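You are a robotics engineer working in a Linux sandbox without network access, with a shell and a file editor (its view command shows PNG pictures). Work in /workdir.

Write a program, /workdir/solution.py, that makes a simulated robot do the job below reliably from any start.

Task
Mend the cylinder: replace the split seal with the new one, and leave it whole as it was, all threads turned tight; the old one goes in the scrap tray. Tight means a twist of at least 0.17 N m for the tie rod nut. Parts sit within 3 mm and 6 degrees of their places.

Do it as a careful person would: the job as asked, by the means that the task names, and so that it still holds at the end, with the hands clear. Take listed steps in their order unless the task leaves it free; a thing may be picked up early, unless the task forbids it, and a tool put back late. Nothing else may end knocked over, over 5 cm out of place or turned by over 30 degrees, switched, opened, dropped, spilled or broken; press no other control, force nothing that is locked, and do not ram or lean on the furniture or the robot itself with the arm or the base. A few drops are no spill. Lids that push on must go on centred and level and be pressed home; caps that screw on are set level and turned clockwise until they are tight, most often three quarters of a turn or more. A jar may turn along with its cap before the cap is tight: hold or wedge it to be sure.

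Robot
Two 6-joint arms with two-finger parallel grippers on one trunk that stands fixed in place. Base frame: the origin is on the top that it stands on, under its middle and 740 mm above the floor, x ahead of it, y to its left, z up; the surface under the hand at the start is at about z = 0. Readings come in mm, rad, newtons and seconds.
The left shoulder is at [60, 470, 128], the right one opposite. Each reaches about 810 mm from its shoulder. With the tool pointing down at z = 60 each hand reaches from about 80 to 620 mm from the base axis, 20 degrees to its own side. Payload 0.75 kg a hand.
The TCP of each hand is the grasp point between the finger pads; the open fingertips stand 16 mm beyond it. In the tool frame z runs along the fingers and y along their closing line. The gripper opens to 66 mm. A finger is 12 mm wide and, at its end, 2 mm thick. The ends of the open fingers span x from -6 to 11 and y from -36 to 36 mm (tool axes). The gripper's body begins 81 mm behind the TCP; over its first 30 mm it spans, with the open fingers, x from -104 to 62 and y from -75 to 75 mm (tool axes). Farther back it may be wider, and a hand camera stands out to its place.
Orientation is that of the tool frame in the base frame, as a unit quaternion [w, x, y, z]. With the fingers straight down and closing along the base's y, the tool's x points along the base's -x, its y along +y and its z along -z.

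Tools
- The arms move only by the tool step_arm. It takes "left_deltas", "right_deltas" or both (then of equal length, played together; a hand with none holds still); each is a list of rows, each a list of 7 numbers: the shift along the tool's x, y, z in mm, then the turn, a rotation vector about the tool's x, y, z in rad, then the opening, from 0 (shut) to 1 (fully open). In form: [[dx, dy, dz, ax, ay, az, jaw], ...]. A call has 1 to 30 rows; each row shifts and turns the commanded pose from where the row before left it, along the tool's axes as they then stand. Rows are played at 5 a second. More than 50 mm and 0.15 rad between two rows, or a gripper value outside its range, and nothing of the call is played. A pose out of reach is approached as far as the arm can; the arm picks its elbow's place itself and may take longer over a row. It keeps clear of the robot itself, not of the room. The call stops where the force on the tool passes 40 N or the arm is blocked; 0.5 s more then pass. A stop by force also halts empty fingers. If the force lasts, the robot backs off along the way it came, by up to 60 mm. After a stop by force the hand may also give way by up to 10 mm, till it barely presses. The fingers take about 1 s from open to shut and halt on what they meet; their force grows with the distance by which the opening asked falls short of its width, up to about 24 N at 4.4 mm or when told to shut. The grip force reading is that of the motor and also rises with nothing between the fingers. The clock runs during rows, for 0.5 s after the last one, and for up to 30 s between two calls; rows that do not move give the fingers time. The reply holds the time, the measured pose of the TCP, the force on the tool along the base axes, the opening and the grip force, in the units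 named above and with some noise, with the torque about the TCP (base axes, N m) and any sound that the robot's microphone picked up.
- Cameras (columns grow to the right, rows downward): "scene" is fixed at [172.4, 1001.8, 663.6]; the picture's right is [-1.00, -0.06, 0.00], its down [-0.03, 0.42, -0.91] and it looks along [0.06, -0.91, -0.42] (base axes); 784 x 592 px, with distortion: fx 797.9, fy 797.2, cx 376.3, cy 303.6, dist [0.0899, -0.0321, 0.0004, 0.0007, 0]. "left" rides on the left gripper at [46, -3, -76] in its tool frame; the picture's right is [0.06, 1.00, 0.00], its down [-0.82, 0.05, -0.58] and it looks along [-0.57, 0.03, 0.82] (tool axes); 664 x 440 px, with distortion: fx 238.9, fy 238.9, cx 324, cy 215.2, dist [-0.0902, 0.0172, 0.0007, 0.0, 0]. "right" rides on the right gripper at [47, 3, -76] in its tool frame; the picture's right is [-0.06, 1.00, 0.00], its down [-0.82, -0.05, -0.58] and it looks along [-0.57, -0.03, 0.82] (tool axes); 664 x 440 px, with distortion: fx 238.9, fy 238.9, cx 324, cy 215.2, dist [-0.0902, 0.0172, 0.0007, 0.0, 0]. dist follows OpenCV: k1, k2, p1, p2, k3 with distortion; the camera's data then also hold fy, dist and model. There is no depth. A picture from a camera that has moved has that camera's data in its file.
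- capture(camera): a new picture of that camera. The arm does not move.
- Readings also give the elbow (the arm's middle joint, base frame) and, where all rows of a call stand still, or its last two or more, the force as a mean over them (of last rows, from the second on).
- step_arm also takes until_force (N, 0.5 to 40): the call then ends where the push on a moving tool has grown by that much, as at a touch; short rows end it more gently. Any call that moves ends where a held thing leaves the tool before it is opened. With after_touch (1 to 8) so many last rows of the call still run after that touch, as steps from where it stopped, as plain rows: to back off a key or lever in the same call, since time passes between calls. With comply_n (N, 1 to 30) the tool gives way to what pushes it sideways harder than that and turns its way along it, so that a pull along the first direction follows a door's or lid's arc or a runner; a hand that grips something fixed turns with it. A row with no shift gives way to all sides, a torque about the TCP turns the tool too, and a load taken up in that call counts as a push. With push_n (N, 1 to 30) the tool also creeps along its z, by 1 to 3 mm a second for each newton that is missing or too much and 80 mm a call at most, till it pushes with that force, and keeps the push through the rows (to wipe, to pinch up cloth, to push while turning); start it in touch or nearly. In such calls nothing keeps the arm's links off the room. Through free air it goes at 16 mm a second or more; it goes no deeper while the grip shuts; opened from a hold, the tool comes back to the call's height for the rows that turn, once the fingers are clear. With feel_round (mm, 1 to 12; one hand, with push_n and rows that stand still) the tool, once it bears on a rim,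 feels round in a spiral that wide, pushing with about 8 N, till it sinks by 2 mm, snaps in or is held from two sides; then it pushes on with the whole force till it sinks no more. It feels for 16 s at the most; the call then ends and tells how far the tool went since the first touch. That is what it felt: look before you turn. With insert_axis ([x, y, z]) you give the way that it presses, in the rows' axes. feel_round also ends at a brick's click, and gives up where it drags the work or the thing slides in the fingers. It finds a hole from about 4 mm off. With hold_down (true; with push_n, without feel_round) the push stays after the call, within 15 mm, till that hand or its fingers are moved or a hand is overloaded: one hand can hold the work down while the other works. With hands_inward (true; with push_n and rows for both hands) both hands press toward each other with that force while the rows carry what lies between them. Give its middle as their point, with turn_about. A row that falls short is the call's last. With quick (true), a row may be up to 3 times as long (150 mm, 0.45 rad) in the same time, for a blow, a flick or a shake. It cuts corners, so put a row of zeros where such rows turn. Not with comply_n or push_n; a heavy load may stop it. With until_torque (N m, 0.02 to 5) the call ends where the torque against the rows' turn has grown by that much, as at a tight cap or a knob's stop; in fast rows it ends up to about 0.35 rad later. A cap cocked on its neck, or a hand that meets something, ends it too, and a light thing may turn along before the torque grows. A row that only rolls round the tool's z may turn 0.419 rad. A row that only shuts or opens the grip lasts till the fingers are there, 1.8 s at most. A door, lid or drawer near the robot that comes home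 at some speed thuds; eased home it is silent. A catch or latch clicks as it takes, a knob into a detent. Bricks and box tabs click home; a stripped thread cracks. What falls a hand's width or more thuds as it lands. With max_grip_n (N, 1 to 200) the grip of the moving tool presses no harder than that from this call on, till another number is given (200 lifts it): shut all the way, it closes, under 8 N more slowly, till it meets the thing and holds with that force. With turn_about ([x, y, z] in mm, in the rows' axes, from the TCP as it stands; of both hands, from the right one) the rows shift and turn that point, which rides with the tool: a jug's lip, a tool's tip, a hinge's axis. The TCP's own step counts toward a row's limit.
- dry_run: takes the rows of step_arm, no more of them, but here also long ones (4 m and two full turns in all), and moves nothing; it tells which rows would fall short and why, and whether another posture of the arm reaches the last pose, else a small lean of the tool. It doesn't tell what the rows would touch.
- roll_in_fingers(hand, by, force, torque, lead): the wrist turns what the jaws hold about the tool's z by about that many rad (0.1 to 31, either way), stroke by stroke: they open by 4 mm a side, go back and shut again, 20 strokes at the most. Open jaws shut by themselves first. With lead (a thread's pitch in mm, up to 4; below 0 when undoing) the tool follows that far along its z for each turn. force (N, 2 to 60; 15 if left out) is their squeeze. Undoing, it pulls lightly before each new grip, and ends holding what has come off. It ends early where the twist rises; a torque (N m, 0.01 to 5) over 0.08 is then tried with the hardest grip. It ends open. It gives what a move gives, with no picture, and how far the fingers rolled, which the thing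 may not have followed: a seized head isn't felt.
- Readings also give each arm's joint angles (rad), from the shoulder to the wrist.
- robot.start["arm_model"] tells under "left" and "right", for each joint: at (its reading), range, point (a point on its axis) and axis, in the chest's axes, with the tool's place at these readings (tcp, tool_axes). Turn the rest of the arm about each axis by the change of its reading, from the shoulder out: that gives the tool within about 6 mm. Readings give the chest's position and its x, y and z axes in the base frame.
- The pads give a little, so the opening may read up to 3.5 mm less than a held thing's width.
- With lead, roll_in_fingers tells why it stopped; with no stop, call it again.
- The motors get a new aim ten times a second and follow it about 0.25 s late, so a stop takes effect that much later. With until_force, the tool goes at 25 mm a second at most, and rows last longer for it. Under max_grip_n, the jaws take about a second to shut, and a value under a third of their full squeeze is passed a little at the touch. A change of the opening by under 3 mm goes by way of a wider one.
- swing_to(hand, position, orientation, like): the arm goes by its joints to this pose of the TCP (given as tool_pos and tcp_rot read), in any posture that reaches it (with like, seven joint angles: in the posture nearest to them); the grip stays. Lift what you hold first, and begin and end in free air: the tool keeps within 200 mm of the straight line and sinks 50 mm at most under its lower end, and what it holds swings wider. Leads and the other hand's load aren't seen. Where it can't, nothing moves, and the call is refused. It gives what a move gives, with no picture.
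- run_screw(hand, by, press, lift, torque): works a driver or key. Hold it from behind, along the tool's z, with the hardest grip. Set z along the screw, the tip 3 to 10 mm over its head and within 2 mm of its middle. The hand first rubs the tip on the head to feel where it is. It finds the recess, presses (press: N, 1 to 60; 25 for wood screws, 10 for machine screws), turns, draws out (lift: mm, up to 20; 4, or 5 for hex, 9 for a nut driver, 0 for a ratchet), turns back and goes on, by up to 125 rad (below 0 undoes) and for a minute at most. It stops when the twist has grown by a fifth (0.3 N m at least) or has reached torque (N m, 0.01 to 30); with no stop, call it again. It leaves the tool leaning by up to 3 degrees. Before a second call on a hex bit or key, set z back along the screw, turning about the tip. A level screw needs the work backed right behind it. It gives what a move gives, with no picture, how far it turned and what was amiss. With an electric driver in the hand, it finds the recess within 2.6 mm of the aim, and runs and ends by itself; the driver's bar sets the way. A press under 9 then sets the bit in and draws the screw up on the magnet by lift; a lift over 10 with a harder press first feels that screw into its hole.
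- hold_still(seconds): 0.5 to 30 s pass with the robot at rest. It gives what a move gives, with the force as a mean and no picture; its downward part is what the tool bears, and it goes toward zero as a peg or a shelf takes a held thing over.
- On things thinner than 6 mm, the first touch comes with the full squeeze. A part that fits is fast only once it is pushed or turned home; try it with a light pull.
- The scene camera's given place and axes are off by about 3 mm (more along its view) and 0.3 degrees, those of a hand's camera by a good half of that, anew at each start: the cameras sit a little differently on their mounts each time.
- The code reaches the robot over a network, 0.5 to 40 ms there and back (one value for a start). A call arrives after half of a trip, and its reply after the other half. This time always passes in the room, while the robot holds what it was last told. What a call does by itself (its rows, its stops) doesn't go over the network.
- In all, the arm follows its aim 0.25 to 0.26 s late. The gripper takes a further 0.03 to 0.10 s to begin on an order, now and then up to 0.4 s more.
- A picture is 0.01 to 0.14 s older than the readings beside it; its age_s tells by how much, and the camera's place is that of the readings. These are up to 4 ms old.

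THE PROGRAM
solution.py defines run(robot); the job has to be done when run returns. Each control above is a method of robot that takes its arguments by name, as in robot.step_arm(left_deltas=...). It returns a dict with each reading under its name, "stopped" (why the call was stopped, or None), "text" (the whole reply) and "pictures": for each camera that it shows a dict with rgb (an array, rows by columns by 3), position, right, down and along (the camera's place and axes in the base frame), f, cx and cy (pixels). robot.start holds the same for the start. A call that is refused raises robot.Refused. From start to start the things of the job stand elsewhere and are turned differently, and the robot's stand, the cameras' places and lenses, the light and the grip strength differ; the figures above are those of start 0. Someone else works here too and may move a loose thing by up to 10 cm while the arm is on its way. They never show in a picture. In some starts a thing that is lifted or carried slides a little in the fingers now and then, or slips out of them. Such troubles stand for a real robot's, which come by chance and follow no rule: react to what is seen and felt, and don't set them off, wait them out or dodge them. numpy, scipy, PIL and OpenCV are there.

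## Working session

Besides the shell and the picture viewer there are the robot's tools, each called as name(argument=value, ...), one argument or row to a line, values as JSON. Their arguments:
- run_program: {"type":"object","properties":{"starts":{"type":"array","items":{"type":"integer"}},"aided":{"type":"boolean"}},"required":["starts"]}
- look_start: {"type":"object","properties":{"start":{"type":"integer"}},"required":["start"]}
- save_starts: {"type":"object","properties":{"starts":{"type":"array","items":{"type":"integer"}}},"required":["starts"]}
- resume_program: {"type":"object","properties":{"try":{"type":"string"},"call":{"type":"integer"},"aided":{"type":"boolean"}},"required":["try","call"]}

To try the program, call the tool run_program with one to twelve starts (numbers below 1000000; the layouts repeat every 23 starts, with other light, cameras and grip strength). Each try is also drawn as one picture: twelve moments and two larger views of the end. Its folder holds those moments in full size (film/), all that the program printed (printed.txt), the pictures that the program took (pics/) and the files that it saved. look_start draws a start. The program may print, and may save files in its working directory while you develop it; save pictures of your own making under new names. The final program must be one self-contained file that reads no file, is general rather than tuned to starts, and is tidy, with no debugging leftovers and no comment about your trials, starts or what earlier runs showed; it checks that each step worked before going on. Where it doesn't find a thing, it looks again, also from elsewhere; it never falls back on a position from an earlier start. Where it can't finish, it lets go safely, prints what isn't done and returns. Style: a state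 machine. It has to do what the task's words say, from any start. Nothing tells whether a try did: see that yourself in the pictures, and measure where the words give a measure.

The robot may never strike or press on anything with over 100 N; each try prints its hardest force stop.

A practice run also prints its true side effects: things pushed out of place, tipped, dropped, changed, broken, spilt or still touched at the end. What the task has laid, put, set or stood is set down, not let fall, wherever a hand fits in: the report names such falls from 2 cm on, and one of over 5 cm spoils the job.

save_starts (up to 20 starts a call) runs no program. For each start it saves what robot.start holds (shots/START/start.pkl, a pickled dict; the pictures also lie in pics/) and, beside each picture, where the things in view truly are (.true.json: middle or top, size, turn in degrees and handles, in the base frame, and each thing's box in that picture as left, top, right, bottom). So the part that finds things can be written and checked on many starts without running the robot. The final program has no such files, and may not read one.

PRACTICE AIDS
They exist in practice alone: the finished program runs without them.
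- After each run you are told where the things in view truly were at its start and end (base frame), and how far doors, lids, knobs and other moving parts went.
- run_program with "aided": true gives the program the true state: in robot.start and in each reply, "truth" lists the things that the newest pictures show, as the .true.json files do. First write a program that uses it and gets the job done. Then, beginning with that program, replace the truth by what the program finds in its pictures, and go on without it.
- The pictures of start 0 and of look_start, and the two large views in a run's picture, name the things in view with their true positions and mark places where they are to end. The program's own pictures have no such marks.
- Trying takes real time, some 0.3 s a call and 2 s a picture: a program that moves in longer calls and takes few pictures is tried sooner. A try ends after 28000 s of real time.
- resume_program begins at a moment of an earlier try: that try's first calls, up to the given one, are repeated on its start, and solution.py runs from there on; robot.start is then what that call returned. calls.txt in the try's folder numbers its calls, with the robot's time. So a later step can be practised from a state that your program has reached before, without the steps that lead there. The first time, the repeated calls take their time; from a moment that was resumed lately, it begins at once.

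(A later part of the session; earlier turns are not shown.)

```bash
cd /workdir; cat src/d_arm.py src/e_bench.py
```

```text
# --------------------------------------------------------------------------------------
# One arm: its kinematics, the error of its readings, and motion that allows for friction
# --------------------------------------------------------------------------------------

DOWN = np.diag([-1.0, 1.0, -1.0])
FULL_OPENING = 66.0


def hand_axes(heading, tilt=0.0):
    """The tool pointing down, then leant by tilt so that it points toward the heading."""
    return rot(Z * heading) @ rot(-Y * tilt) @ DOWN


class Chain:
    """The arm's joints, from the model that the robot gives."""

    def __init__(self, start, side):
        model = start["arm_model"][side]
        self.used = [i for i, axis in enumerate(model["axis"]) if np.linalg.norm(axis) > 0.5]
        chest = pose(start["chest position"], nearest_rotation(np.array(start["chest axes"]).T))
        self.rest = np.array(model["at"])[self.used]
        self.limits = np.array(model["range"])[self.used]
        self.points = apply(chest, np.array(model["point"])[self.used])
        self.axes = unit(np.array(model["axis"])[self.used]) @ chest[:3, :3].T
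        self.tool = chest @ pose(model["tcp"], nearest_rotation(np.array(model["tool_axes"]).T))

    def forward(self, angles):
        """The tool's pose and the Jacobian."""
        T, axes, points = np.eye(4), [], []
        for axis, point, turn in zip(self.axes, self.points, angles - self.rest):
            axes.append(T[:3, :3] @ axis)
            points.append(apply(T, point))
            R = rot(axis * turn)
            T = T @ pose(point - R @ point, R)
        T, axes = T @ self.tool, np.array(axes)
        return T, np.hstack([np.cross(axes, T[:3, 3] - np.array(points)), axes]).T

    def inverse(self, goal, angles):
        """The joint angles for a pose, near the given ones; None if it is out of reach."""
        scale = np.array([1, 1, 1, 200, 200, 200])
        for _ in range(40):
            T, J = self.forward(angles)
            miss, J = difference(goal, T) * scale, J * scale[:, None]
            if abs(miss).max() < 0.01:
                within = (angles > self.limits[:, 0] + 0.03) & (angles < self.limits[:, 1] - 0.03)
                return angles if within.all() else None
            step = np.linalg.solve(J.T @ J + 4 * np.eye(6), J.T @ miss)
            angles = angles + step * min(1, 0.4 / abs(step).max())
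        return None


class PoseError:
    """A Kalman filter for the step from the tool's pose as read to its true pose.

    Its state: joint offsets, joint sag under gravity, a shift of the world, a shift of the tool, and
    a remainder that wanders as the arm moves."""

    SPREAD = np.r_[0.012, 0.012, 0.015, 0.03, 0.03, 0.04, [0.01] * 6, 7, 7, 2, 0.003, 0.003, 0.01,
                   0.7, 0.7, 0.7, 0.003, 0.003, 0.003]
    REMAINDER = np.array([0.8, 0.8, 0.8, 0.006, 0.006, 0.006])

    def __init__(self, chain):
        self.chain = chain
        self.state = np.zeros(30)
        self.covariance = np.zeros((30, 30))
        self.forget(1)

    def forget(self, share):
        """Adds this share of the doubt that there is before anything has been seen."""
        self.covariance += share * np.diag(np.r_[self.SPREAD, self.REMAINDER] ** 2)

    def design(self, angles):
        T, J = self.chain.forward(angles)
        weight_at = T[:3, :3] @ [-15, 0, -110]
        levers = J.T @ np.r_[-Z, np.cross(weight_at, -Z)]
        world, tool = np.eye(6), np.kron(np.eye(2), T[:3, :3])
        world[:3, 3:] = -cross_matrix(T[:3, 3] - [250, 0, 0])
        return np.hstack([J, J * levers / [400, 400, 300, 60, 60, 15], world, tool, np.eye(6)])

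    def at(self, angles):
        return self.design(angles) @ self.state

    def doubt(self, angles):
        H = self.design(angles)
        return H @ self.covariance @ H.T

    def wander(self, distance):
        kept = np.exp(-distance / 500 - 0.01)
        self.state[24:] *= kept
        self.covariance[24:] *= kept
        self.covariance[:, 24:] *= kept
        self.covariance[24:, 24:] += np.diag((1 - kept ** 2) * self.REMAINDER ** 2)

    def learn(self, angles, change, covariance):
        """Takes in that the error at these angles is now known to differ by change, with this covariance."""
        H, before = self.design(angles), self.doubt(angles)
        gain = self.covariance @ H.T @ np.linalg.inv(before)
        self.state += gain @ change
        self.covariance += gain @ (covariance - before) @ gain.T


class Trouble(Exception):
    """A step did not work out."""


class OutOfReach(Trouble):
    pass


class Arm:
    PLAY = np.array([3.2, 15.0, 8.5, 3.0, 5.0, 3.0]) / 1000     # how far a command leads a moving joint
    STICK = np.array([4.5, 21.0, 12.0, 5.5, 8.0, 5.0]) / 1000   # the lead at which a joint breaks loose
    JERK = np.array([1.0, 3.5, 1.6, 2.0, 2.5, 2.0]) / 1000      # how far off it then comes to rest

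    def __init__(self, robot, side):
        self.robot, self.side = robot, side
        self.chain = Chain(robot.start, side)
        self.sense = np.sign(self.chain.axes[0][2])     # the left arm's joints count the other way
        self.error = PoseError(self.chain)
        self.angles = self.chain.rest
        self.lead = np.zeros(6)
        self.read(robot.start)
        self.jaw = min(self.opening, FULL_OPENING)
        self.mount = inv(self.tool) @ View(robot.start["pictures"][side]).reported

    def read(self, reply):
        side, before = self.side, self.angles
        told = pose(reply[side + "_tool_pos"], quaternion_axes(reply[side + "_tcp_rot"]))
        angles = np.array(reply[side + "_joint angles"])[self.chain.used]
        T, J = self.chain.forward(angles)
        weights = np.array([0.05] * 3 + [0.0008] * 3) ** -2.0
        self.angles = angles + np.linalg.solve((J.T * weights) @ J + np.eye(6) / 0.0006 ** 2,
                                               J.T @ (weights * difference(told, T)))
        self.opening = float(reply[side + "_width"])
        self.force, self.moment = np.array(reply[side + "_ft_force"]), np.array(reply[side + "_moment"])
        self.stopped = reply.get("stopped")
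        self.error.wander(abs(self.angles - before) @ [400, 400, 300, 200, 200, 60])
        return self.angles - before

    @property
    def tool(self):
        """The best estimate of the tool's true pose."""
        return self.tool_at(self.angles)

    @property
    def twist(self):
        """The last joint's angle, clockwise as the hand sees it."""
        return self.angles[5] * self.sense

    def bearing(self, T):
        """The heading from the shoulder to a place."""
        return float(np.arctan2(*(T[:2, 3] - self.chain.points[0][:2])[::-1]))

    def angles_for(self, goal, near):
        for _ in range(2):
            near = self.chain.inverse(nudged(goal, -self.error.at(near)), near)
            if near is None:
                raise OutOfReach(f"the {self.side} hand cannot reach {goal[:3, 3].round()}")
        return near

    def climb(self, angles, height):
        """Joint angles that take the tool straight up from a posture, or else by the shoulder alone.

        Tells also whether the way is straight."""
        try:
            path = self.line(angles, raised(self.tool_at(angles), height), 20)
            if path[-1][2] > 0.5:
                return path, True
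        except OutOfReach:
            pass
        return [angles + np.eye(6)[1] * height / self.chain.forward(angles)[1][2, 1]], False

    def rows(self, commands):
        """The rows that take the command through these joint angles."""
        poses = [self.chain.forward(angles)[0] for angles in (self.angles + self.lead, *commands)]
        changes = [inv(before) @ after for before, after in zip(poses, poses[1:])]
        return [[*T[:3, 3], *rot_log(T[:3, :3]), self.jaw / FULL_OPENING] for T in changes]

    def play(self, path, touching=False):
        """Moves through a list of joint angles, each command leading its joint by the play.

        In free air, a joint that has slid some way shows anew where its friction lies."""
        previous, lead, run, commands = self.angles, self.lead, np.zeros(6), []
        for angles in path:
            step = np.where(abs(angles - previous) > 0.0002, angles - previous, 0)
            way = np.sign(step)
            lead = np.where(way != 0, way * np.maximum(way * lead, self.PLAY), lead)
            run = np.where(run * way < 0, 0, run) + step
            previous = previous + step
            commands.append(previous + lead)
        self.send(self.rows(commands))
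        lead, sliding = commands[-1] - self.angles, np.sign(run) * self.PLAY
        if not touching:
            blend = sliding + 0.5 * (lead - sliding).clip(-self.PLAY, self.PLAY)
            lead = np.where(abs(run) > 2 * self.PLAY, blend, lead).clip(-self.STICK, self.STICK)
        self.lead = lead * (not self.stopped)
        if self.stopped:
            raise Trouble(self.stopped)

    def send(self, rows, **options):
        rows = [[float(value) for value in row] for row in rows]
        return self.read(self.robot.step_arm(**{self.side + "_deltas": rows}, **options))

    def posture(self, goal):
        """Joint angles for a pose, elbow up and wrist bent down."""
        shoulder = self.chain.points[0]
        bearing = np.arctan2(*(goal[:2, 3] - 230 * goal[:2, 2] - shoulder[:2])[::-1])
        twist = wrapped(bearing - yaw_of(goal))
        angles = np.array([bearing * self.sense, 0.2, 1.7, 0, 1.2, twist * self.sense])
        seed = self.chain.forward(angles)[0]
        for share in (0.5, 1):
            angles = self.angles_for(between(seed, goal, share), angles)
        if angles[4] < 0.2 or not 0.45 < angles[2] < 2.95:
            raise OutOfReach(f"the {self.side} arm is ill placed at {goal[:3, 3].round()}")
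        return angles

    def tool_at(self, angles):
        return nudged(self.chain.forward(angles)[0], self.error.at(angles))

    def line(self, angles, goal, pace):
        """Joint angles along the straight line from these to a pose, pace millimetres apart."""
        here, path = self.tool_at(angles), [angles]
        step = difference(goal, here)
        count = int(max(np.linalg.norm(step[:3]) / pace, np.linalg.norm(step[3:]) / 0.1)) + 1
        for k in range(1, count + 1):
            path.append(self.angles_for(between(here, goal, k / count), path[-1]))
        return path[1:]

    def sweep(self, first, last, pace):
        """Joint angles from one posture to another, all joints moving evenly."""
        speeds = [self.chain.forward(angles)[1] @ (last - first) for angles in (first, (first + last) / 2, last)]
        count = int(max(max(np.linalg.norm(v[:3]) / pace, np.linalg.norm(v[3:]) / 0.1) for v in speeds)) + 1
        return list(np.linspace(first, last, count + 1)[1:])

    def follow(self, path, touching=False):
        """Plays a path of any length."""
        path = path + path[-1:]
        for k in range(0, len(path), 30):
            self.play(path[k:k + 30], touching)

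    def move(self, goal, pace, touching=False):
        self.follow(self.line(self.angles, goal, pace), touching)

    def settle(self, goal, point=(0, 0, 0), within=(0.6, 0.6, 2.5), angle=0.015, tries=6):
        """Creeps to the goal, until the given point of the tool is within the given misses."""
        allowed = np.r_[within, angle, angle, angle]
        for _ in range(tries):
            tool = self.tool
            miss = difference(goal @ pose(point), tool @ pose(point))
            if (abs(miss) < allowed).all():
                return True
            J = self.chain.forward(self.angles)[1]
            J[:3] -= cross_matrix(tool[:3, :3] @ np.asarray(point, float)) @ J[3:]
            step = self.gentlest_step(J / allowed[:, None], miss / allowed)
            self.play([self.angles + step * share for share in (0.7, 1, 1)])
        return False

    def gentlest_step(self, J, miss):
        """Of all sets of joints to move, the one that should leave the least miss; reversals are rough."""
        best, best_cost = None, np.inf
        for choice in range(1, 64):
            joints = [j for j in range(6) if choice >> j & 1]
            step = np.zeros(6)
            step[joints] = np.linalg.lstsq(J[:, joints], miss, rcond=None)[0]
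            roughness = (step != 0) * (0.6 * self.JERK + 0.05 * abs(np.sign(step) * self.PLAY - self.lead))
            cost = np.sum((miss - J @ step) ** 2) + np.sum((J * roughness) ** 2)
            if cost < best_cost:
                best, best_cost = step, cost
        return best

    def relax(self, goal=None):
        """Takes the lead off the joints, so that they creep toward the goal or not at all."""
        angles = self.angles if goal is None else self.angles_for(goal, self.angles)
        self.send(self.rows([angles]))
        self.lead = angles - self.angles

    def set_jaw(self, opening):
        self.jaw = min(opening, FULL_OPENING)
        self.lead = self.lead - self.send([[0, 0, 0, 0, 0, 0, self.jaw / FULL_OPENING]])

    def roll(self, angle, pause=0, **options):
        """Turns the last joint alone, clockwise for a positive angle, then rests some rows. Tells how far it went."""
        count, jaw = int(abs(angle) / 0.41) + 1, self.jaw / FULL_OPENING
        moved = self.send([[0, 0, 0, 0, 0, angle / count, jaw]] * count + [[0] * 6 + [jaw]] * pause, **options)
        self.lead = np.r_[self.lead[:5] - moved[:5], np.sign(moved[5]) * self.PLAY[5]] * (not self.stopped)
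        return abs(moved[5])

    def look(self):
        view = View(self.robot.capture(camera=self.side)["pictures"][self.side])
        self.place_view(view)
        return view

    def place_view(self, view):
        tool = self.tool
        view.camera = tool @ self.mount
        Fingers(self.opening).hide(view, tool)

    def calibrate(self, view):
        """Finds where the camera sits on the hand from the outline of the open fingers."""
        view.camera, view.hidden[:] = self.mount, 0
        fit = Fit(view, [Fingers(self.opening)], np.eye(4), [2.5] * 3 + [0.003] * 3, search=12)
        if fit.support > 0.6:
            self.mount = inv(fit.pose) @ self.mount
        self.place_view(view)
        return fit.support > 0.6

    def locate(self, view, solids, T, others=(), search=8):
        """Corrects the tool's pose by a fixed body in the view. Tells whether the body is seen."""
        to_body = -np.eye(6)
        to_body[:3, 3:] = cross_matrix(T[:3, 3] - self.tool[:3, 3])
        spread = to_body @ self.error.doubt(self.angles) @ to_body.T
        fit = Fit(view, solids, T, spread, others, search)
        if fit.support < 0.7 and fit.count >= 40:
            fits = [Fit(view, solids, T, spread, others, 6, step * way) for way in np.eye(6)[:3] for step in (-3, 3)]
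            fit = max(fit, *fits, key=lambda f: f.support * (f.count >= 40))
        if fit.support < 0.5 or fit.count < 40:
            return False
        to_tool = np.linalg.inv(to_body)
        change = difference(T @ inv(fit.pose) @ self.tool, self.tool)
        self.error.learn(self.angles, change, to_tool @ np.linalg.inv(fit.information) @ to_tool.T)
        self.place_view(view)
        return True
# --------------------------------------------------------------------------------------
# The room on the bench
# --------------------------------------------------------------------------------------

# The gripper's body as boxes (range of x, half width, range of z): roomy, and close round rail, cameras and wrist.
ROOMY_BODY = (((-104, 62), 75, (-111, -81)), ((-104, 50), 50, (-260, -111)))
CLOSE_BODY = (((-28, 26), 79, (-111, -79)), ((-44, 65), 18, (-111, -77)), ((-121, 24), 31, (-150, -99)),
              ((-52, 52), 52, (-260, -146)))


@lru_cache
def hand_points(opening, body=ROOMY_BODY):
    """Points on the hand's surface, in the tool's frame."""
    points = []
    for back in np.arange(0, 97, 12.0):
        for x in (max(-2 - 0.36 * back, -24), min(9 + 0.2 * back, 24)):
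            for y in (opening / 2, opening / 2 + min(1.5 + 0.42 * back, 30)):
                points += [(x, y, 16 - back), (x, -y, 16 - back)]
    for (x0, x1), half, (z0, z1) in body:
        axes = [np.linspace(a, b, int((b - a) / 17) + 2) for a, b in ((x0, x1), (-half, half), (z0, z1))]
        grid = np.stack(np.meshgrid(*axes), -1).reshape(-1, 3)
        points += list(grid[((grid == grid.min(0)) | (grid == grid.max(0))).any(1)])
    return np.array(points)


def circle(radius, count=16):
    angles = np.arange(count) * 2 * np.pi / count
    return radius * np.c_[np.cos(angles), np.sin(angles)]


def column(corners, top):
    """Points round an upright body over these corners."""
    return np.vstack([np.c_[corners, np.full(len(corners), z)] for z in (0, top / 2, top)])


class Room:
    """How high things stand on the bench, cell by cell, and how far points keep from them."""

    CELL, STEP, HEADROOM, UNSEEN = 4.0, 5.0, 6.0, 268.0
    CORNER, SHAPE, LEVELS = np.array([-160.0, -720.0]), (220, 360), 90

    def __init__(self, heights=None):
        self.heights = np.zeros(self.SHAPE, np.float32) if heights is None else heights.copy()
        self.field = None

    def cells(self, points):
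        cells = np.round((points[..., :2] - self.CORNER) / self.CELL)
        return cells.clip(0, np.array(self.SHAPE) - 1).astype(np.int32)

    def mask(self, corners):
        mask = np.zeros(self.SHAPE, np.uint8)
        return cv2.fillConvexPoly(mask, cv2.convexHull(self.cells(corners)[:, ::-1].copy()), 1) > 0

    def hides(self, point, eye):
        """Whether something stands in the line of sight to a point."""
        ray = np.linspace(point, eye, 60)
        return (self.heights[tuple(self.cells(ray).T)] > ray[:, 2] + 15).any()

    def add(self, points):
        """Stands the hull of these points on the bench."""
        mask = self.mask(points)
        self.heights[mask] = np.maximum(self.heights[mask], points[:, 2].max())
        self.field = None

    def clear(self, points):
        """Takes away all that stands within the hull of these points."""
        self.heights[self.mask(points)] = 0
        self.field = None

    def bounds(self, view, bare):
        """For each cell, the least height at which the view shows bare bench behind it."""
        places = np.indices(self.SHAPE).reshape(2, -1).T * self.CELL + self.CORNER
        bounds = np.full(len(places), self.UNSEEN, np.float32)
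        for height in (190, 140, 100, 70, 45, 25, 12, 0):
            points = apply(inv(view.camera), np.c_[places, np.full(len(places), height)])
            pixels = view.pixels(points)
            u, v = np.round(pixels).astype(int).clip(0, [view.width - 1, view.height - 1]).T
            bounds[(points[:, 2] > 50) & view.shows(pixels) & bare[v, u]] = height
        return bounds.reshape(self.SHAPE)

    def carve(self, views, known):
        """Takes the heights that two views vouch for, leaving out the known things, given by their hulls."""
        bounds = []
        for view in views:
            bare = np.uint8((colour_layers(view)["bench"] > 0.5) & (view.rgb.max(2) < 243))
            bare = cv2.erode(cv2.morphologyEx(bare, cv2.MORPH_OPEN, np.ones((5, 5))), np.ones((3, 3)))
            for hull in known:
                if apply(inv(view.camera), hull)[:, 2].min() > 50 and hull[:, 2].max() < 30:
                    outline = cv2.convexHull(np.int32(view.project(hull)))
                    cv2.polylines(cv2.fillConvexPoly(bare, outline, 1), [outline], True, 1, 9)
            bounds.append(self.bounds(view, bare > 0))
        self.heights = np.sort(bounds, axis=0)[1]
        for hull in known:
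            self.heights[cv2.dilate(np.uint8(self.mask(hull)), np.ones((5, 5))) > 0] = 0
        self.heights = cv2.morphologyEx(self.heights, cv2.MORPH_OPEN, np.ones((3, 3)))
        self.heights = cv2.morphologyEx(self.heights, cv2.MORPH_CLOSE, np.ones((7, 7)))
        self.lean_back()

    def lean_back(self):
        """What is tall at the far side of the bench is a leaflet, which faces the robot and leans away from it."""
        for i in range(self.cells(np.array([300, 0]))[0], self.SHAPE[0]):
            before = cv2.dilate(self.heights[i - 1:i], np.ones((1, 1 + 2 * (i % 2))))[0]
            self.heights[i] = np.minimum(self.heights[i], np.maximum(before, 40) + 1.7 * self.CELL)
        self.field = None

    def clearance(self, points):
        """The least level distance from each set of points to what stands as high as they are."""
        if self.field is None:
            tops = np.where(self.heights > 0, self.heights + self.HEADROOM, -1)
            self.field = np.array([cv2.distanceTransform(np.uint8(tops < level * self.STEP), cv2.DIST_L2, 5)
                                   for level in range(self.LEVELS)]).clip(0, 100) * self.CELL
        i, j = np.moveaxis(self.cells(points), -1, 0)
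        return self.field[(points[..., 2] / self.STEP).astype(int).clip(0, self.LEVELS - 1), i, j].min(-1)
```

```bash
cd /workdir; cat src/f_search.py src/g_cell.py
```

```text
# --------------------------------------------------------------------------------------
# Searching a picture for a thing by its colours
# --------------------------------------------------------------------------------------


def ramp(values, none, full):
    return ((values - none) / (full - none)).clip(0, 1).astype(np.float32)


def colour_layers(view):
    """How much each pixel looks like each material, judged against the colour of the bench."""
    red, green, blue = cv2.split(np.log(cv2.GaussianBlur(view.rgb.astype(np.float32), (0, 0), 1) + 8))
    tones = cv2.merge([red - green, blue - green, (red + green + blue) / 3])
    pixels = np.mgrid[4:view.width:8, 4:view.height:8].reshape(2, -1).T
    ground = view.on_level(pixels, 0)
    samples = tones[pixels[:, 1], pixels[:, 0]]
    near = view.shows(pixels) & (abs(ground[:, :2] - [250, 0]) < [300, 550]).all(1)
    greenish = (abs(samples[:, :2] - [-0.12, -0.05]) < [0.2, 0.22]).all(1) & (samples[:, 2] > 3.7)
    if (near & greenish).sum() > 30:
        samples = samples[near & greenish]
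    bench = np.array([np.percentile(samples[:, 0], 30), *np.median(samples[:, 1:], axis=0)])
    for _ in range(4):
        misses = np.linalg.norm(samples[:, :2] - bench[:2], axis=1)
        bench = np.median(samples[misses <= max(0.05, misses.min())], axis=0)
    redder, bluer, lighter = cv2.split(tones - bench.astype(np.float32))
    slope = np.sqrt(view.slopes[0] ** 2 + view.slopes[1] ** 2).max(2)
    return {"bench": ramp(np.hypot(redder, 0.6 * bluer), 0.085, 0.045) * ramp(lighter, -1.2, -0.9),
            "blue": ramp(bluer - redder, 0.2, 0.4), "bright blue": ramp(bluer - redder, 0.6, 1.0),
            "warm": ramp(redder - bluer, 0.45, 0.8), "orange": ramp(redder, 0.3, 0.5) * ramp(bluer, -0.1, -0.3),
            "dark": ramp(lighter, -0.5, -1.0) * ramp(abs(redder - bluer), 0.6, 0.4),
            "pale": ramp(lighter, 0.05, 0.25) * ramp(abs(redder - bluer), 0.6, 0.4), "edge": saturate(slope)}


def ring(inner, outer):
    return lambda x, y: (inner <= np.hypot(x, y)) & (np.hypot(x, y) <= outer)


def frame(half_x, half_y, inner, outer):
    """The band that lies from inner to outer beyond a rectangle."""
    def inside(x, y):
        beyond = np.maximum(abs(x) - half_x, abs(y) - half_y)
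        return (inner <= beyond) & (beyond <= outer)
    return inside


class Pattern:
    """Patches of colour that give a thing away. Each is a weight, a layer, a height and a level shape.

    They lie within radius of its middle and are tried every step millimetres, at each of the turns;
    a score under least means that it is not there."""

    def __init__(self, radius, step, turns, least, *patches):
        self.radius, self.step, self.turns, self.least, self.patches = radius, step, turns, least, patches

    def candidates(self, view, around, reach, count=3):
        """The likeliest places within reach of a point and on its level, best first: (score, pose)."""
        layers, step, level = colour_layers(view), self.step, around[2]
        offsets = np.arange(-reach - self.radius, reach + self.radius + step, step)
        grid = np.stack(np.meshgrid(around[0] + offsets, around[1] + offsets, indexing="ij"), -1)
        x, y = np.mgrid[-self.radius:self.radius + 0.1:step, -self.radius:self.radius + 0.1:step]
        maps = [self.level_map(view, layers[layer], grid, level + height) for _, layer, height, _ in self.patches]
        scores = np.zeros((len(self.turns), *grid.shape[:2]), np.float32)
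        for score, turn in zip(scores, self.turns):
            for (weight, _, _, shape), (values, seen) in zip(self.patches, maps):
                kernel = np.float32(shape(x * np.cos(turn) + y * np.sin(turn), y * np.cos(turn) - x * np.sin(turn)))
                total, share = (cv2.filter2D(m, -1, kernel / kernel.sum()) for m in (values, seen))
                score += weight * total / np.maximum(share, 0.7 if weight > 0 else 0.05)
        best, found = scores.max(0), []
        best[np.linalg.norm(grid - around[:2], axis=2) > reach] = -1
        for _ in range(count):
            i, j = np.unravel_index(best.argmax(), best.shape)
            found.append((float(best[i, j]), pose([*grid[i, j], level], rot(Z * self.turns[scores[:, i, j].argmax()]))))
            best[np.linalg.norm(grid - grid[i, j], axis=2) < 0.6 * self.radius] = -1
        return found

    @staticmethod
    def level_map(view, layer, grid, height):
        points = apply(inv(view.camera), np.dstack([grid, np.full(grid.shape[:2], height)]))
        pixels = view.pixels(points)
        seen = np.float32(view.shows(pixels.reshape(-1, 2)).reshape(grid.shape[:2]) & (points[..., 2] > 20))
        return cv2.remap(layer, np.float32(pixels), None, cv2.INTER_LINEAR) * seen, seen


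CYLINDER_LOOKS = Pattern(96, 4, np.radians(np.arange(-90, 90, 7.5)), 0.45,
                         (0.7, "blue", 10, frame(60, 80, -18, -2)), (-0.7, "blue", 5, frame(60, 80, 7, 16)),
                         (-0.3, "bright blue", 10, frame(60, 80, -18, -2)), (0.25, "warm", 143, ring(0, 13)),
                         (0.3, "dark", 145, lambda x, y: np.hypot(abs(x) - 28, abs(y) - 28) < 9))
TRAY_LOOKS = Pattern(92, 4, np.radians(np.arange(-90, 90, 5)), 0.55,
                     (1, "orange", 16, frame(65, 55, -25, 0)), (-1, "orange", 16, frame(65, 55, 2, 12)))
NEW_SEAL_LOOKS, OLD_SEAL_LOOKS = (Pattern(40, 2.5, [0], 0.5, (1, layer, 10, ring(14, 23)), (-1, layer, 7, ring(33, 40)))
                                  for layer in ("bright blue", "warm"))
NUT_LOOKS = Pattern(30, 2, [0], 0.5, (1, "dark", 11, ring(0, 11)), (-1, "dark", 11, ring(23, 30)))
HEAD_LOOKS = Pattern(60, 2, np.radians(np.arange(-45, 45, 7.5)), 0.6,
                     (0.6, "warm", 37, ring(6, 14)), (-0.6, "warm", 37, ring(27, 33)),
                     (0.8, "edge", 22.5, frame(38, 38, -1.2, 1.2)), (-0.3, "bench", 22.5, frame(38, 38, -12, -2)))
BARREL_LOOKS = Pattern(39, 1.5, [0], 0.12, (1.5, "edge", 79.3, ring(24, 29)), (-1, "edge", 79.3, ring(17, 21)),
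                       (-1, "edge", 79.3, ring(33, 38)))
LYING_BARREL_LOOKS = Pattern(68, 4, [0], 0.3, (1, "pale", 35, ring(0, 24)), (-1, "pale", 35, ring(58, 68)))
# --------------------------------------------------------------------------------------
# The parts, and what is known of the whole work place
# --------------------------------------------------------------------------------------


@dataclass(frozen=True, eq=False)
class Kind:
    """What a sort of part looks like, how it is held and how it goes on the cylinder."""
    solids: list
    looks: tuple            # the patterns by which it is found
    corners: np.ndarray     # its outline from above
    height: float
    seat: float             # the height of its foot on the cylinder
    width: float            # the opening that is read when it is held
    opening: float          # the opening with which the fingers pass it on the cylinder
    contact: float          # the height on it at which the pads hold
    pad: tuple              # the same point in the tool's frame
    tilt: float             # the lean of the hand
    slant: float            # the hand's heading on the cylinder, give or take quarter turns; None for any
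    hover: float            # how far over its seat it is free
    gates: tuple            # how far over its seat it meets a narrow place
    rest: float = 0.0       # how far over its seat it comes to rest when it is put on
    details: tuple = ()     # further solids, which show only from as near as the fingers
    stances: tuple = ()     # how it may come to rest after a fall, other than upright


def leaning(lean, turns, middle, height):
    """Poses of a part that leans each of these ways, with its middle at a height."""
    return tuple(pose(Z * height, rot(Z * turn) @ rot(Y * lean)) @ pose(-Z * middle) for turn in np.radians(turns))


PAD = (3.5, 0, 10)
UPSIDE_DOWN = pose(Z * 22, rot(Y * np.pi))      # a nut on its top
NUT_KIND = Kind(NUT, (NUT_LOOKS,), circle(11.5), 22, 132, 21.4, 28.7, 17, (0, 0, 10), 0.0, None, 34, (11,), 7, NUT_FACE,
                stances=(UPSIDE_DOWN, *leaning(np.pi / 2, range(0, 360, 30), 11, 11),
                         *leaning(0.93, range(0, 360, 30), 11, 12.8)))
HEAD_KIND = Kind(HEAD, (HEAD_LOOKS,), box(50, 50, 24), 40, 110, 29.6, 42, 32, PAD, 0.25, None, 84, (64, 49, 28.5))
BARREL_KIND = Kind(BARREL, (BARREL_LOOKS, LYING_BARREL_LOOKS), circle(28.5), 80, 34, 55.3, 66, 62, PAD, 0.15, 0.0, 163,
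                   (140, 72, 30), stances=leaning(np.pi / 2, range(0, 180, 15), 40, 28))
NEW_SEAL_KIND, OLD_SEAL_KIND = (
    Kind(solids, (looks,), circle(24.5), 14, 50, 47.2, 54, 11, (3, 0, 11), 0.97, np.pi / 4, 138, (124, 64, 15),
         stances=leaning(0.28, range(0, 360, 45), 7, 13.5))
    for solids, looks in ((NEW_SEAL, NEW_SEAL_LOOKS), (OLD_SEAL, OLD_SEAL_LOOKS)))
WHOLE = (BASE + placed(BARREL, pose(Z * BARREL_KIND.seat)) + placed(HEAD, pose(Z * HEAD_KIND.seat))
         + [solid for corner in TIE_RODS for solid in placed(NUT, pose([*corner, NUT_KIND.seat]))])
FIXED_HULLS = (column(box(60, 80), 13), column(box(38, 54), 34), column(box(32, 32), 146), column(circle(8), 174))
HULLS_OVER_HEAD = (column(circle(14), 150), FIXED_HULLS[3], *(column(circle(3) + corner, 142) for corner in TIE_RODS))
MAST_HULLS = (column(circle(50), 110), column(box(80, 28, at=(-76, 0)), 440))
TRAY_HULL, TRAY_HOLLOW = column(box(66, 56), 22), column(box(58, 48), 22)
TRAY_FLOOR, PLATE_TOP, HEAD_TOP = 4.0, 10.0, 132.5
PITCH, THREAD = 1.25, 7.0       # of the nuts: rise per turn, and rise until they are off
OVER_ROD = 205.0                # the height of the tool at which the fingers pass over the piston rod
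SEATED = 2.5                    # the most that a part on its seat may seem to stand over it
LEAN_BACK, LEAN_ON = -0.6, 0.97  # how far a hand at the bench can lean each way: a quarter turn in all


def fallen(T):
    return T[2, 2] < 0.7


def lying(T):
    return abs(T[2, 2]) < 0.7


def azimuth(T):
    """The way that the top of a lying part points."""
    return float(np.arctan2(T[1, 2], T[0, 2]))


def askew(T, heading):
    """How far a lying part turns when fingers with this heading shut on its sides or on its ends."""
    return wrapped(4 * (heading - azimuth(T))) / 4 if lying(T) else 0.0


class Where(Enum):
    MOUNTED = auto()
    HELD = auto()
    ON_BENCH = auto()
    SCRAPPED = auto()
    LOST = auto()


AT_REST = (Where.MOUNTED, Where.ON_BENCH)


class Part:
    def __init__(self, name, kind, cylinder, at=(0, 0)):
        self.name, self.kind = name, kind
        self.home = self.pose = cylinder @ pose([*at, kind.seat])
        self.where = Where.MOUNTED
        self.hull = column(kind.corners, kind.height)
        self.in_hand = None     # its pose in the tool's frame while it is held
        self.taken_at = None    # the tool's pose when it was gripped
        self.heading = None     # that of the hand that set it down
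        self.misses = []        # the headings with which the fingers have failed to pick it up
        self.port = None        # the side of the head that has the port
        self.rounds = 0         # how often it still has to be tightened

    @property
    def rise(self):
        return self.pose[2, 3] - self.home[2, 3]

    @property
    def middle(self):
        return self.pose @ pose(Z * self.kind.height / 2)

    @property
    def clear(self):
        """How far over the grip the fingertips are clear of it."""
        return self.kind.height - self.hold(self.pose)[0] + 14

    def note_fall(self):
        """Gives it up as lost. A nut is taken to have landed on its top until it is seen otherwise."""
        self.where = Where.LOST
        if self.kind is NUT_KIND:
            self.pose = upright(self.pose) @ UPSIDE_DOWN

    def hold(self, place):
        """The height on it and the point of the tool at which it is held when it rests at a place."""
        return (self.kind.height / 2 + 1, PAD) if fallen(place) else (self.kind.contact, self.kind.pad)

    def grip(self, place, heading, tilt=None):
        """The tool's pose that grips the part where it rests at a place."""
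        axes = hand_axes(heading, self.kind.tilt if tilt is None else tilt)
        contact, pad = self.hold(place)
        return pose(apply(place, Z * contact), axes) @ pose(-np.array(pad))

    def carried_to(self, place, heading=None):
        """The tool's pose that brings the held part to a place, turned there so that the hand has the heading."""
        tool = place @ inv(self.in_hand)
        if heading is None:
            return tool
        return pose(place[:3, 3], rot(Z * (heading - yaw_of(tool))) @ place[:3, :3]) @ inv(self.in_hand)

    def lowered_on(self, spot, heading, tilt=None):
        """The tool's pose at which the held part touches down on a spot.

        If no tilt is given, the part stands upright, or as near to that by quarter turns as the hand can lean."""
        if tilt is None:
            x, y, z = self.in_hand[:3, 2]
            tilts = np.arctan2(-x, -z) * (abs(y) < 0.7) + np.array([0, -1, 1, -2, 2]) * np.pi / 2
            tilt = next(t for t in tilts if LEAN_BACK - 0.25 < t < LEAN_ON + 0.25)
            tilt = tilt.clip(LEAN_BACK - 0.05, LEAN_ON + 0.03)
        axes = hand_axes(heading, tilt)
        hull = apply(pose(R=axes) @ self.in_hand, self.hull)
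        return pose(spot - [*hull[:, :2].mean(0), hull[:, 2].min()], axes)

    def at_rest(self, T, ground=0.0):
        """The pose in which it comes to rest from T on level ground: upright, on its side or on its top."""
        if not fallen(T):
            return upright(T, ground)
        half, lean = self.kind.height / 2, round(lean_of(T) / (np.pi / 2)) * np.pi / 2
        middle = [*apply(T, Z * half)[:2], ground + (self.kind.width / 2 if lying(T) else half)]
        return pose(middle, rot(Z * azimuth(T)) @ rot(Y * lean)) @ pose(-Z * half)


class Cell:
    """The arms, the bench and the parts: where all is, and the moves and looks that the job is made of."""

    FLOOR, SAG = 90.0, 8.0      # how high a hand crosses the bench, and how far it and its load may hang under that

    def __init__(self, robot):
        self.robot = robot
        self.arms = [Arm(robot, side) for side in ("left", "right")]
        self.fixtures = Room()
        self.cylinder = self.tray = self.held = None
        self.parts = []

    def room(self, without=None):
        room = Room(self.fixtures.heights)
        if self.tray is not None and without is not self.tray:
            room.add(apply(self.tray, TRAY_HULL))
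        for part in self.parts:
            if part is not without and part.where in AT_REST:
                room.add(apply(part.pose, part.hull))
        return room

    def surroundings(self, without=None):
        """The room without the cylinder, within which the hand works by fixed, narrow ways."""
        room = self.room(without)
        room.clear(apply(self.cylinder, column(box(62, 62), 0)))
        return room
< truncated lines 282-308 >
..._tray(self, T):
        return self.tray is not None and (abs(apply(inv(self.tray), T[:3, 3])[:2]) < [55, 45]).all()

    def ground(self, T):
        """The height of the level ground under a place: the head, the base plate, the tray or the bench."""
        x, y, z = abs(apply(inv(self.cylinder), T[:3, 3]))
        if x < 50 and y < 50 and z > HEAD_TOP - 10:
            return HEAD_TOP
        if x < 60 and y < 80:
            return PLATE_TOP
        return TRAY_FLOOR if self.in_tray(T) else 0.0

    def assembly(self, without=None):
        """The solids of the cylinder as it now stands, in its own frame."""
        solids = BASE + placed(ROD, pose(Z * ROD_SEAT))
        for part in self.parts:
            if part is not without and part.where is Where.MOUNTED:
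                solids = solids + placed(part.kind.solids, inv(self.cylinder) @ part.pose)
        return solids

    # Moving

    @staticmethod
    def lookout(arm, y=400, z=300):
        """A pose over the arm's own side of the bench, from which its camera looks at the middle."""
        side = np.sign(arm.chain.points[0][1])
        return pose([250, side * y, z], hand_axes(-side * np.pi / 2))

    def hover(self, arm, y, z):
        """Takes an arm from one of its lookouts, or from where it starts, straight to another."""
        self.arm = arm
        arm.follow(arm.sweep(arm.angles, arm.posture(self.lookout(arm, y, z)), 30))

    def tour(self):
        """Leads each hand in over the middle of the bench and back, with halts for looking."""
        for arm in self.arms:
            for y, z in ((400, 300), (230, 290), (60, 280)):
                self.hover(arm, y, z)
                yield arm
            self.hover(arm, 400, 300)

    def withdraw(self, arm):
        self.arm = arm
        if np.linalg.norm(difference(self.lookout(arm), arm.tool)[:3]) > 25:
            self.travel(self.lookout(arm))

    def use(self, arm):
        """Makes this the working arm, with the other one out of its way."""
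        for other in self.arms:
            if other is not arm:
                self.withdraw(other)
        self.arm = arm

    def route(self, first, goal):
        """A way for the hand from a posture up, across and down to the goal, no higher than is needed; or None."""
        arm, room, points = self.arm, self.room(), hand_points(self.arm.opening)
        if self.held:
            points = np.vstack([points, apply(self.held.in_hand, self.held.hull)])
        try:
            ladders = [[first], [arm.posture(goal)]]
        except OutOfReach:
            return None
        start = arm.tool_at(first)
        floor, best, best_merit = min(apart(start, goal), self.FLOOR), None, 2.5
        bent = [[], []]
        for level in np.arange(min(start[2, 3], goal[2, 3]), 350, 15):
            for ladder, off_plumb in zip(ladders, bent):
                height = level - arm.tool_at(ladder[-1])[2, 3]
                if height > 3:
                    rungs, straight = arm.climb(ladder[-1], height)
                    ladder += rungs
                    off_plumb += rungs if off_plumb or not straight else []
            ups, downs = ladders
            across = arm.sweep(ups[-1], downs[-1], 30)
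            tools = [arm.tool_at(angles) for angles in (ups[-1], *across)]
            tools += [between(a, b, 0.5) for a, b in zip(tools, tools[1:])]
            swept = np.vstack([apply(tool, points) for tool in tools]) - Z * self.SAG
            gap = min(room.clearance(apply(arm.tool_at(angles), points)) for angles in (*bent[0], *bent[1], ups[-1]))
            gap = min(gap, room.clearance(swept), 16)
            merit = gap + 0.001 * min(swept[:, 2].min(), floor)
            if merit > best_merit:
                best, best_merit = ups[1:] + across + downs[-2::-1], merit
            if gap == 16 and swept[:, 2].min() >= floor:
                break
        return best

    def travel(self, goal):
        """Takes the hand to the goal: directly, or else by way of a place where it has room to turn."""
        arm = self.arm
        for stops in ([], [self.lookout(arm, 230, 290)], [self.lookout(arm)]):
            path = [arm.angles]
            for stop in (*stops, goal):
                leg = path and self.route(path[-1], stop)
                path = leg and path + leg
            if path:
                return arm.follow(path[1:])
        raise Trouble(f"the {arm.side} hand has no free way to {goal[:3, 3].round()}")

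    def rise(self, height, pace=10):
        self.arm.move(raised(self.arm.tool, height), pace)

    # Holding

    def holds(self, part):
        return abs(self.arm.opening - part.kind.width) < 3.5

    def take(self, part):
        """Shuts the fingers on a part."""
        arm = self.arm
        arm.relax()
        arm.set_jaw(0)
        if not self.holds(part):
            opening = arm.opening
            arm.set_jaw(part.kind.opening)
            raise Trouble(f"the fingers shut to {opening:.0f} mm, not on the {part.name}")
        squared = nudged(part.middle, [0, 0, 0, 0, 0, askew(part.pose, yaw_of(arm.tool))])
        part.in_hand = inv(arm.tool) @ squared @ inv(part.middle) @ part.pose
        part.in_hand[1, 3] -= apply(part.in_hand, Z * part.hold(part.pose)[0])[1]
        part.where, part.taken_at, self.held = Where.HELD, arm.tool, part

    def lose(self):
        part = self.held
        self.let_go(Where.LOST, self.load, part.kind.opening)
        part.note_fall()

    def let_go(self, where, place, opening):
        part, self.held = self.held, None
        part.where, part.pose, part.heading = where, place, yaw_of(self.arm.tool)
        self.arm.relax()
        self.arm.set_jaw(opening)

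    @property
    def load(self):
        """The pose of the held part."""
        return self.arm.tool @ self.held.in_hand

    @property
    def load_rise(self):
        return self.load[2, 3] - self.held.home[2, 3]

    @property
    def load_is_over_seat(self):
        return apart(self.load, self.held.home) < 12 and not fallen(self.load)

    # Looking

    def sight(self, search=8, needed=False):
        """Takes a picture with the working hand, and corrects by it where the hand and its load are."""
        view, others = self.arm.look(), []
        if self.held:
            if not self.holds(self.held):
                raise Trouble(f"the {self.held.name} has left the fingers")
            self.see_load(view)
            others = [(self.held.kind.solids, self.load)]
        if not self.arm.locate(view, self.assembly(), self.cylinder, others, search) and needed:
            self.arm.error.forget(0.03)
            if not self.arm.locate(view, self.assembly(), self.cylinder, others, 30):
                raise Trouble("the cylinder is not seen as it should be")
        return view

    def see_load(self, view):
        """Finds how the held part lies in the fingers, where it may slide down and swing about the pads."""
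        part, tool, guess = self.held, self.arm.tool, self.load
        solids, others = [*part.kind.solids, *part.kind.details], [(self.assembly(), self.cylinder)]
        to_nudge = np.kron(np.eye(2), tool[:3, :3])
        to_nudge[:3, 3:] = -cross_matrix(guess[:3, 3] - apply(tool, part.kind.pad)) @ tool[:3, :3]
        spread = to_nudge @ np.diag(np.square([2, 1, 3, 0.015, 0.08, 0.03])) @ to_nudge.T

        def fit(drop, swing):
            start = raised(nudged(guess, to_nudge @ [0, 0, 0, 0, swing, 0]), -drop)
            return Fit(view, solids, start, spread, others, search=6)
        best = fit(0, 0)
        if best.support < 0.72:
            slid = max((fit(drop, swing) for drop in (0, 4, 8) for swing in (0, -0.14, 0.14)), key=lambda f: f.support)
            best = slid if slid.support > best.support + 0.06 else best
        if best.support > 0.45:
            part.in_hand = inv(tool) @ best.pose

    def rod_follows(self, view):
        """Whether the piston rod has come up with the held seal."""
        others = [(self.held.kind.solids, self.load), (BASE, self.cylinder)]
        places = raised(self.cylinder, ROD_SEAT), self.load @ pose(Z * (ROD_SEAT - self.held.kind.seat))
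        stayed, lifted = (Fit(view, ROD, T, [1, 1, 1, 0.01, 0.01, 0.001], others, search=3) for T in places)
        return lifted.support > stayed.support + 0.15

    def see_mounted(self, view, part, rises):
        """Whether a part is on the cylinder, at about these heights over its seat or cocked. Notes its height."""
        others, middle = [(self.assembly(part), self.cylinder)], Z * part.kind.height / 2
        guesses = [raised(part.home, rise) for rise in rises]
        guesses += [part.home @ T for T in part.kind.stances if not fallen(T)]
        fits = [Fit(view, part.kind.solids, T, [1, 1, 3, 0.02, 0.02, 0.03], others, search=6) for T in guesses]
        fit = max(fits, key=lambda f: f.support - 0.3 * lean_of(f.pose))
        if fit.support < 0.5 or fit.count < 15:
            return False
        rise = (apply(fit.pose, middle) - apply(part.home, middle))[2]
        part.where, part.pose = Where.MOUNTED, raised(part.home, rise * (rise > SEATED))
        return True

    def see_cylinder(self, view):
        """Looks for the whole cylinder. From then on, places are reckoned from where this view shows it."""
        for score, guess in CYLINDER_LOOKS.candidates(view, X * 280, 450):
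            if score > CYLINDER_LOOKS.least:
                fit = Fit(view, WHOLE, guess, [8, 8, 3, 0.004, 0.004, 0.1], search=8)
                if fit.support > 0.55:
                    self.cylinder = upright(fit.pose)
                    view.camera = self.cylinder @ inv(fit.pose) @ view.camera
                    return True
        return False

    def see_tray(self, views, around, reach):
        found = [TRAY_LOOKS.candidates(view, around[:3, 3], reach, 1)[0] for view in views]
        score, place = max(found, key=lambda candidate: candidate[0])
        if score > TRAY_LOOKS.least:
            self.tray = place
        return score > TRAY_LOOKS.least

    def tray_is_there(self, view):
        """Whether the view shows the tray's floor all round the place of its middle."""
        floor = np.vstack([circle(radius, 24) for radius in (15, 30, 42)])
        pixels = view.project(apply(self.tray, np.c_[floor, np.full(len(floor), TRAY_FLOOR)]))
        u, v = np.round(pixels[view.shows(pixels)]).astype(int).T
        layers = colour_layers(view)
        return len(u) > 15 and layers["orange"][v, u].mean() > 0.5 and layers["bench"][v, u].mean() < 0.15

    def see_in_tray(self, view, seal):
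        fit = Fit(view, [Round(24, 0, 14, ANY, "th", bore=13)], upright(seal.pose, TRAY_FLOOR),
                  [8, 8, 2, 0.03, 0.03, 0.001], search=30)
        return fit.support > 0.45 and fit.count > 20 and self.in_tray(fit.pose)

    def see_standing(self, views, part, reach):
        """Whether a loose part is found at its place or within reach of it, a nut also on the head. Notes where.

        The outline of a nut or of a fallen part is easily mistaken, so that its colours have to agree as well."""
        fit = self.fit_standing(views[-1], part, part.pose) if part.where is Where.ON_BENCH else None
        if not fit or fit.support < 0.55:
            areas = [(upright(part.pose)[:3, 3], reach)]
            if part.kind is NUT_KIND and part.where is Where.LOST:
                areas.append((apply(self.cylinder, Z * HEAD_TOP), 45))
            finds = [(self.fit_standing(view, part, place), score) for view in views for looks in part.kind.looks
                     for area in areas for score, place in looks.candidates(view, *area, 8) if score > looks.least]
            finds = [(fit.support - (1.1 - score) / 2 * (part.kind is NUT_KIND or fallen(fit.pose)), fit)
                     for fit, score in finds if fit]
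            merit, fit = max(finds, key=lambda find: find[0], default=(0, None))
            if merit < 0.55:
                return False
        turn = wrapped(4 * (yaw_of(fit.pose) - yaw_of(part.pose))) / 4 * (part.kind is HEAD_KIND)
        standing = pose(fit.pose[:3, 3], rot(Z * (yaw_of(part.pose) + turn)))
        part.pose, part.where = fit.pose if fallen(fit.pose) else standing, Where.ON_BENCH
        if part.kind is HEAD_KIND:
            self.see_port(fit.view, part)
        return True

    def could_show(self, view, part, place):
        """Whether a part at a place would be near enough to be told, in plain sight and not where another one is."""
        eye, middle = view.camera[:3, 3], place @ pose(Z * part.kind.height / 2)
        near = part.kind.width * view.focal[0] > 11 * np.linalg.norm(middle[:3, 3] - eye)
        taken = [other.middle for other in self.parts if other is not part and other.where in AT_REST]
        return near and not self.fixtures.hides(middle[:3, 3], eye) and all(apart(T, middle) > 14 for T in taken)

    def fit_standing(self, view, part, guess):
        """The best fit of a part that rests near a guessed place, or None."""
        kind, others, ground = part.kind, [(self.assembly(), self.cylinder)], self.ground(guess)

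        def fitted(T):
            turn = 0.2 if fallen(T) else 0.12 if kind is HEAD_KIND else 0.001
            lean = 0.15 if ground == HEAD_TOP and fallen(T) else 0.015
            return Fit(view, kind.solids, T, [5, 5, 2.5, lean, lean, turn], others, search=14)

        def credit(fit):
            """Of stances that look alike, the one taken so far wins, and else one on its foot or on its side."""
            axis = fit.pose[:3, 2]
            unlikely = fallen(fit.pose) and abs(axis[2]) > 0.3
            return fit.support + (0.08 if axis @ part.pose[:3, 2] > 0.9 else -0.1 * unlikely)
        if not self.could_show(view, part, guess):
            return None
        best = fitted(part.at_rest(guess, ground))
        if best.support < 0.65 or kind is NUT_KIND and (best.support < 0.88 or part.where is Where.LOST):
            under = pose([*apply(best.pose if best.support > 0.4 else guess, Z * kind.height / 2)[:2], ground])
            best = max(best, *(fitted(under @ T) for T in (pose(R=rot(Z * yaw_of(guess))), *kind.stances)), key=credit)
        return best if best.count >= 16 and self.could_show(view, part, best.pose) else None

    @staticmethod
    def see_port(view, head):
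        """Tells the four sides of the head apart by the blue collar of its port."""
        blue, shares = colour_layers(view)["blue"], []
        collar = np.mgrid[46:52, -7:8:2, 14:22:2].reshape(3, -1).T
        for side in range(4):
            pixels = view.project(apply(head.pose @ pose(R=rot(Z * side * np.pi / 2)), collar))
            u, v = np.round(pixels[view.shows(pixels)]).astype(int).T
            shares.append(blue[v, u].sum() / len(collar))
        side = int(np.argmax(shares))
        if shares[side] > 0.12 and sorted(shares)[-2] < 0.04:
            head.port = side if head.port is None else head.port
            head.pose = head.pose @ pose(R=rot(Z * (side - head.port) * np.pi / 2))
```

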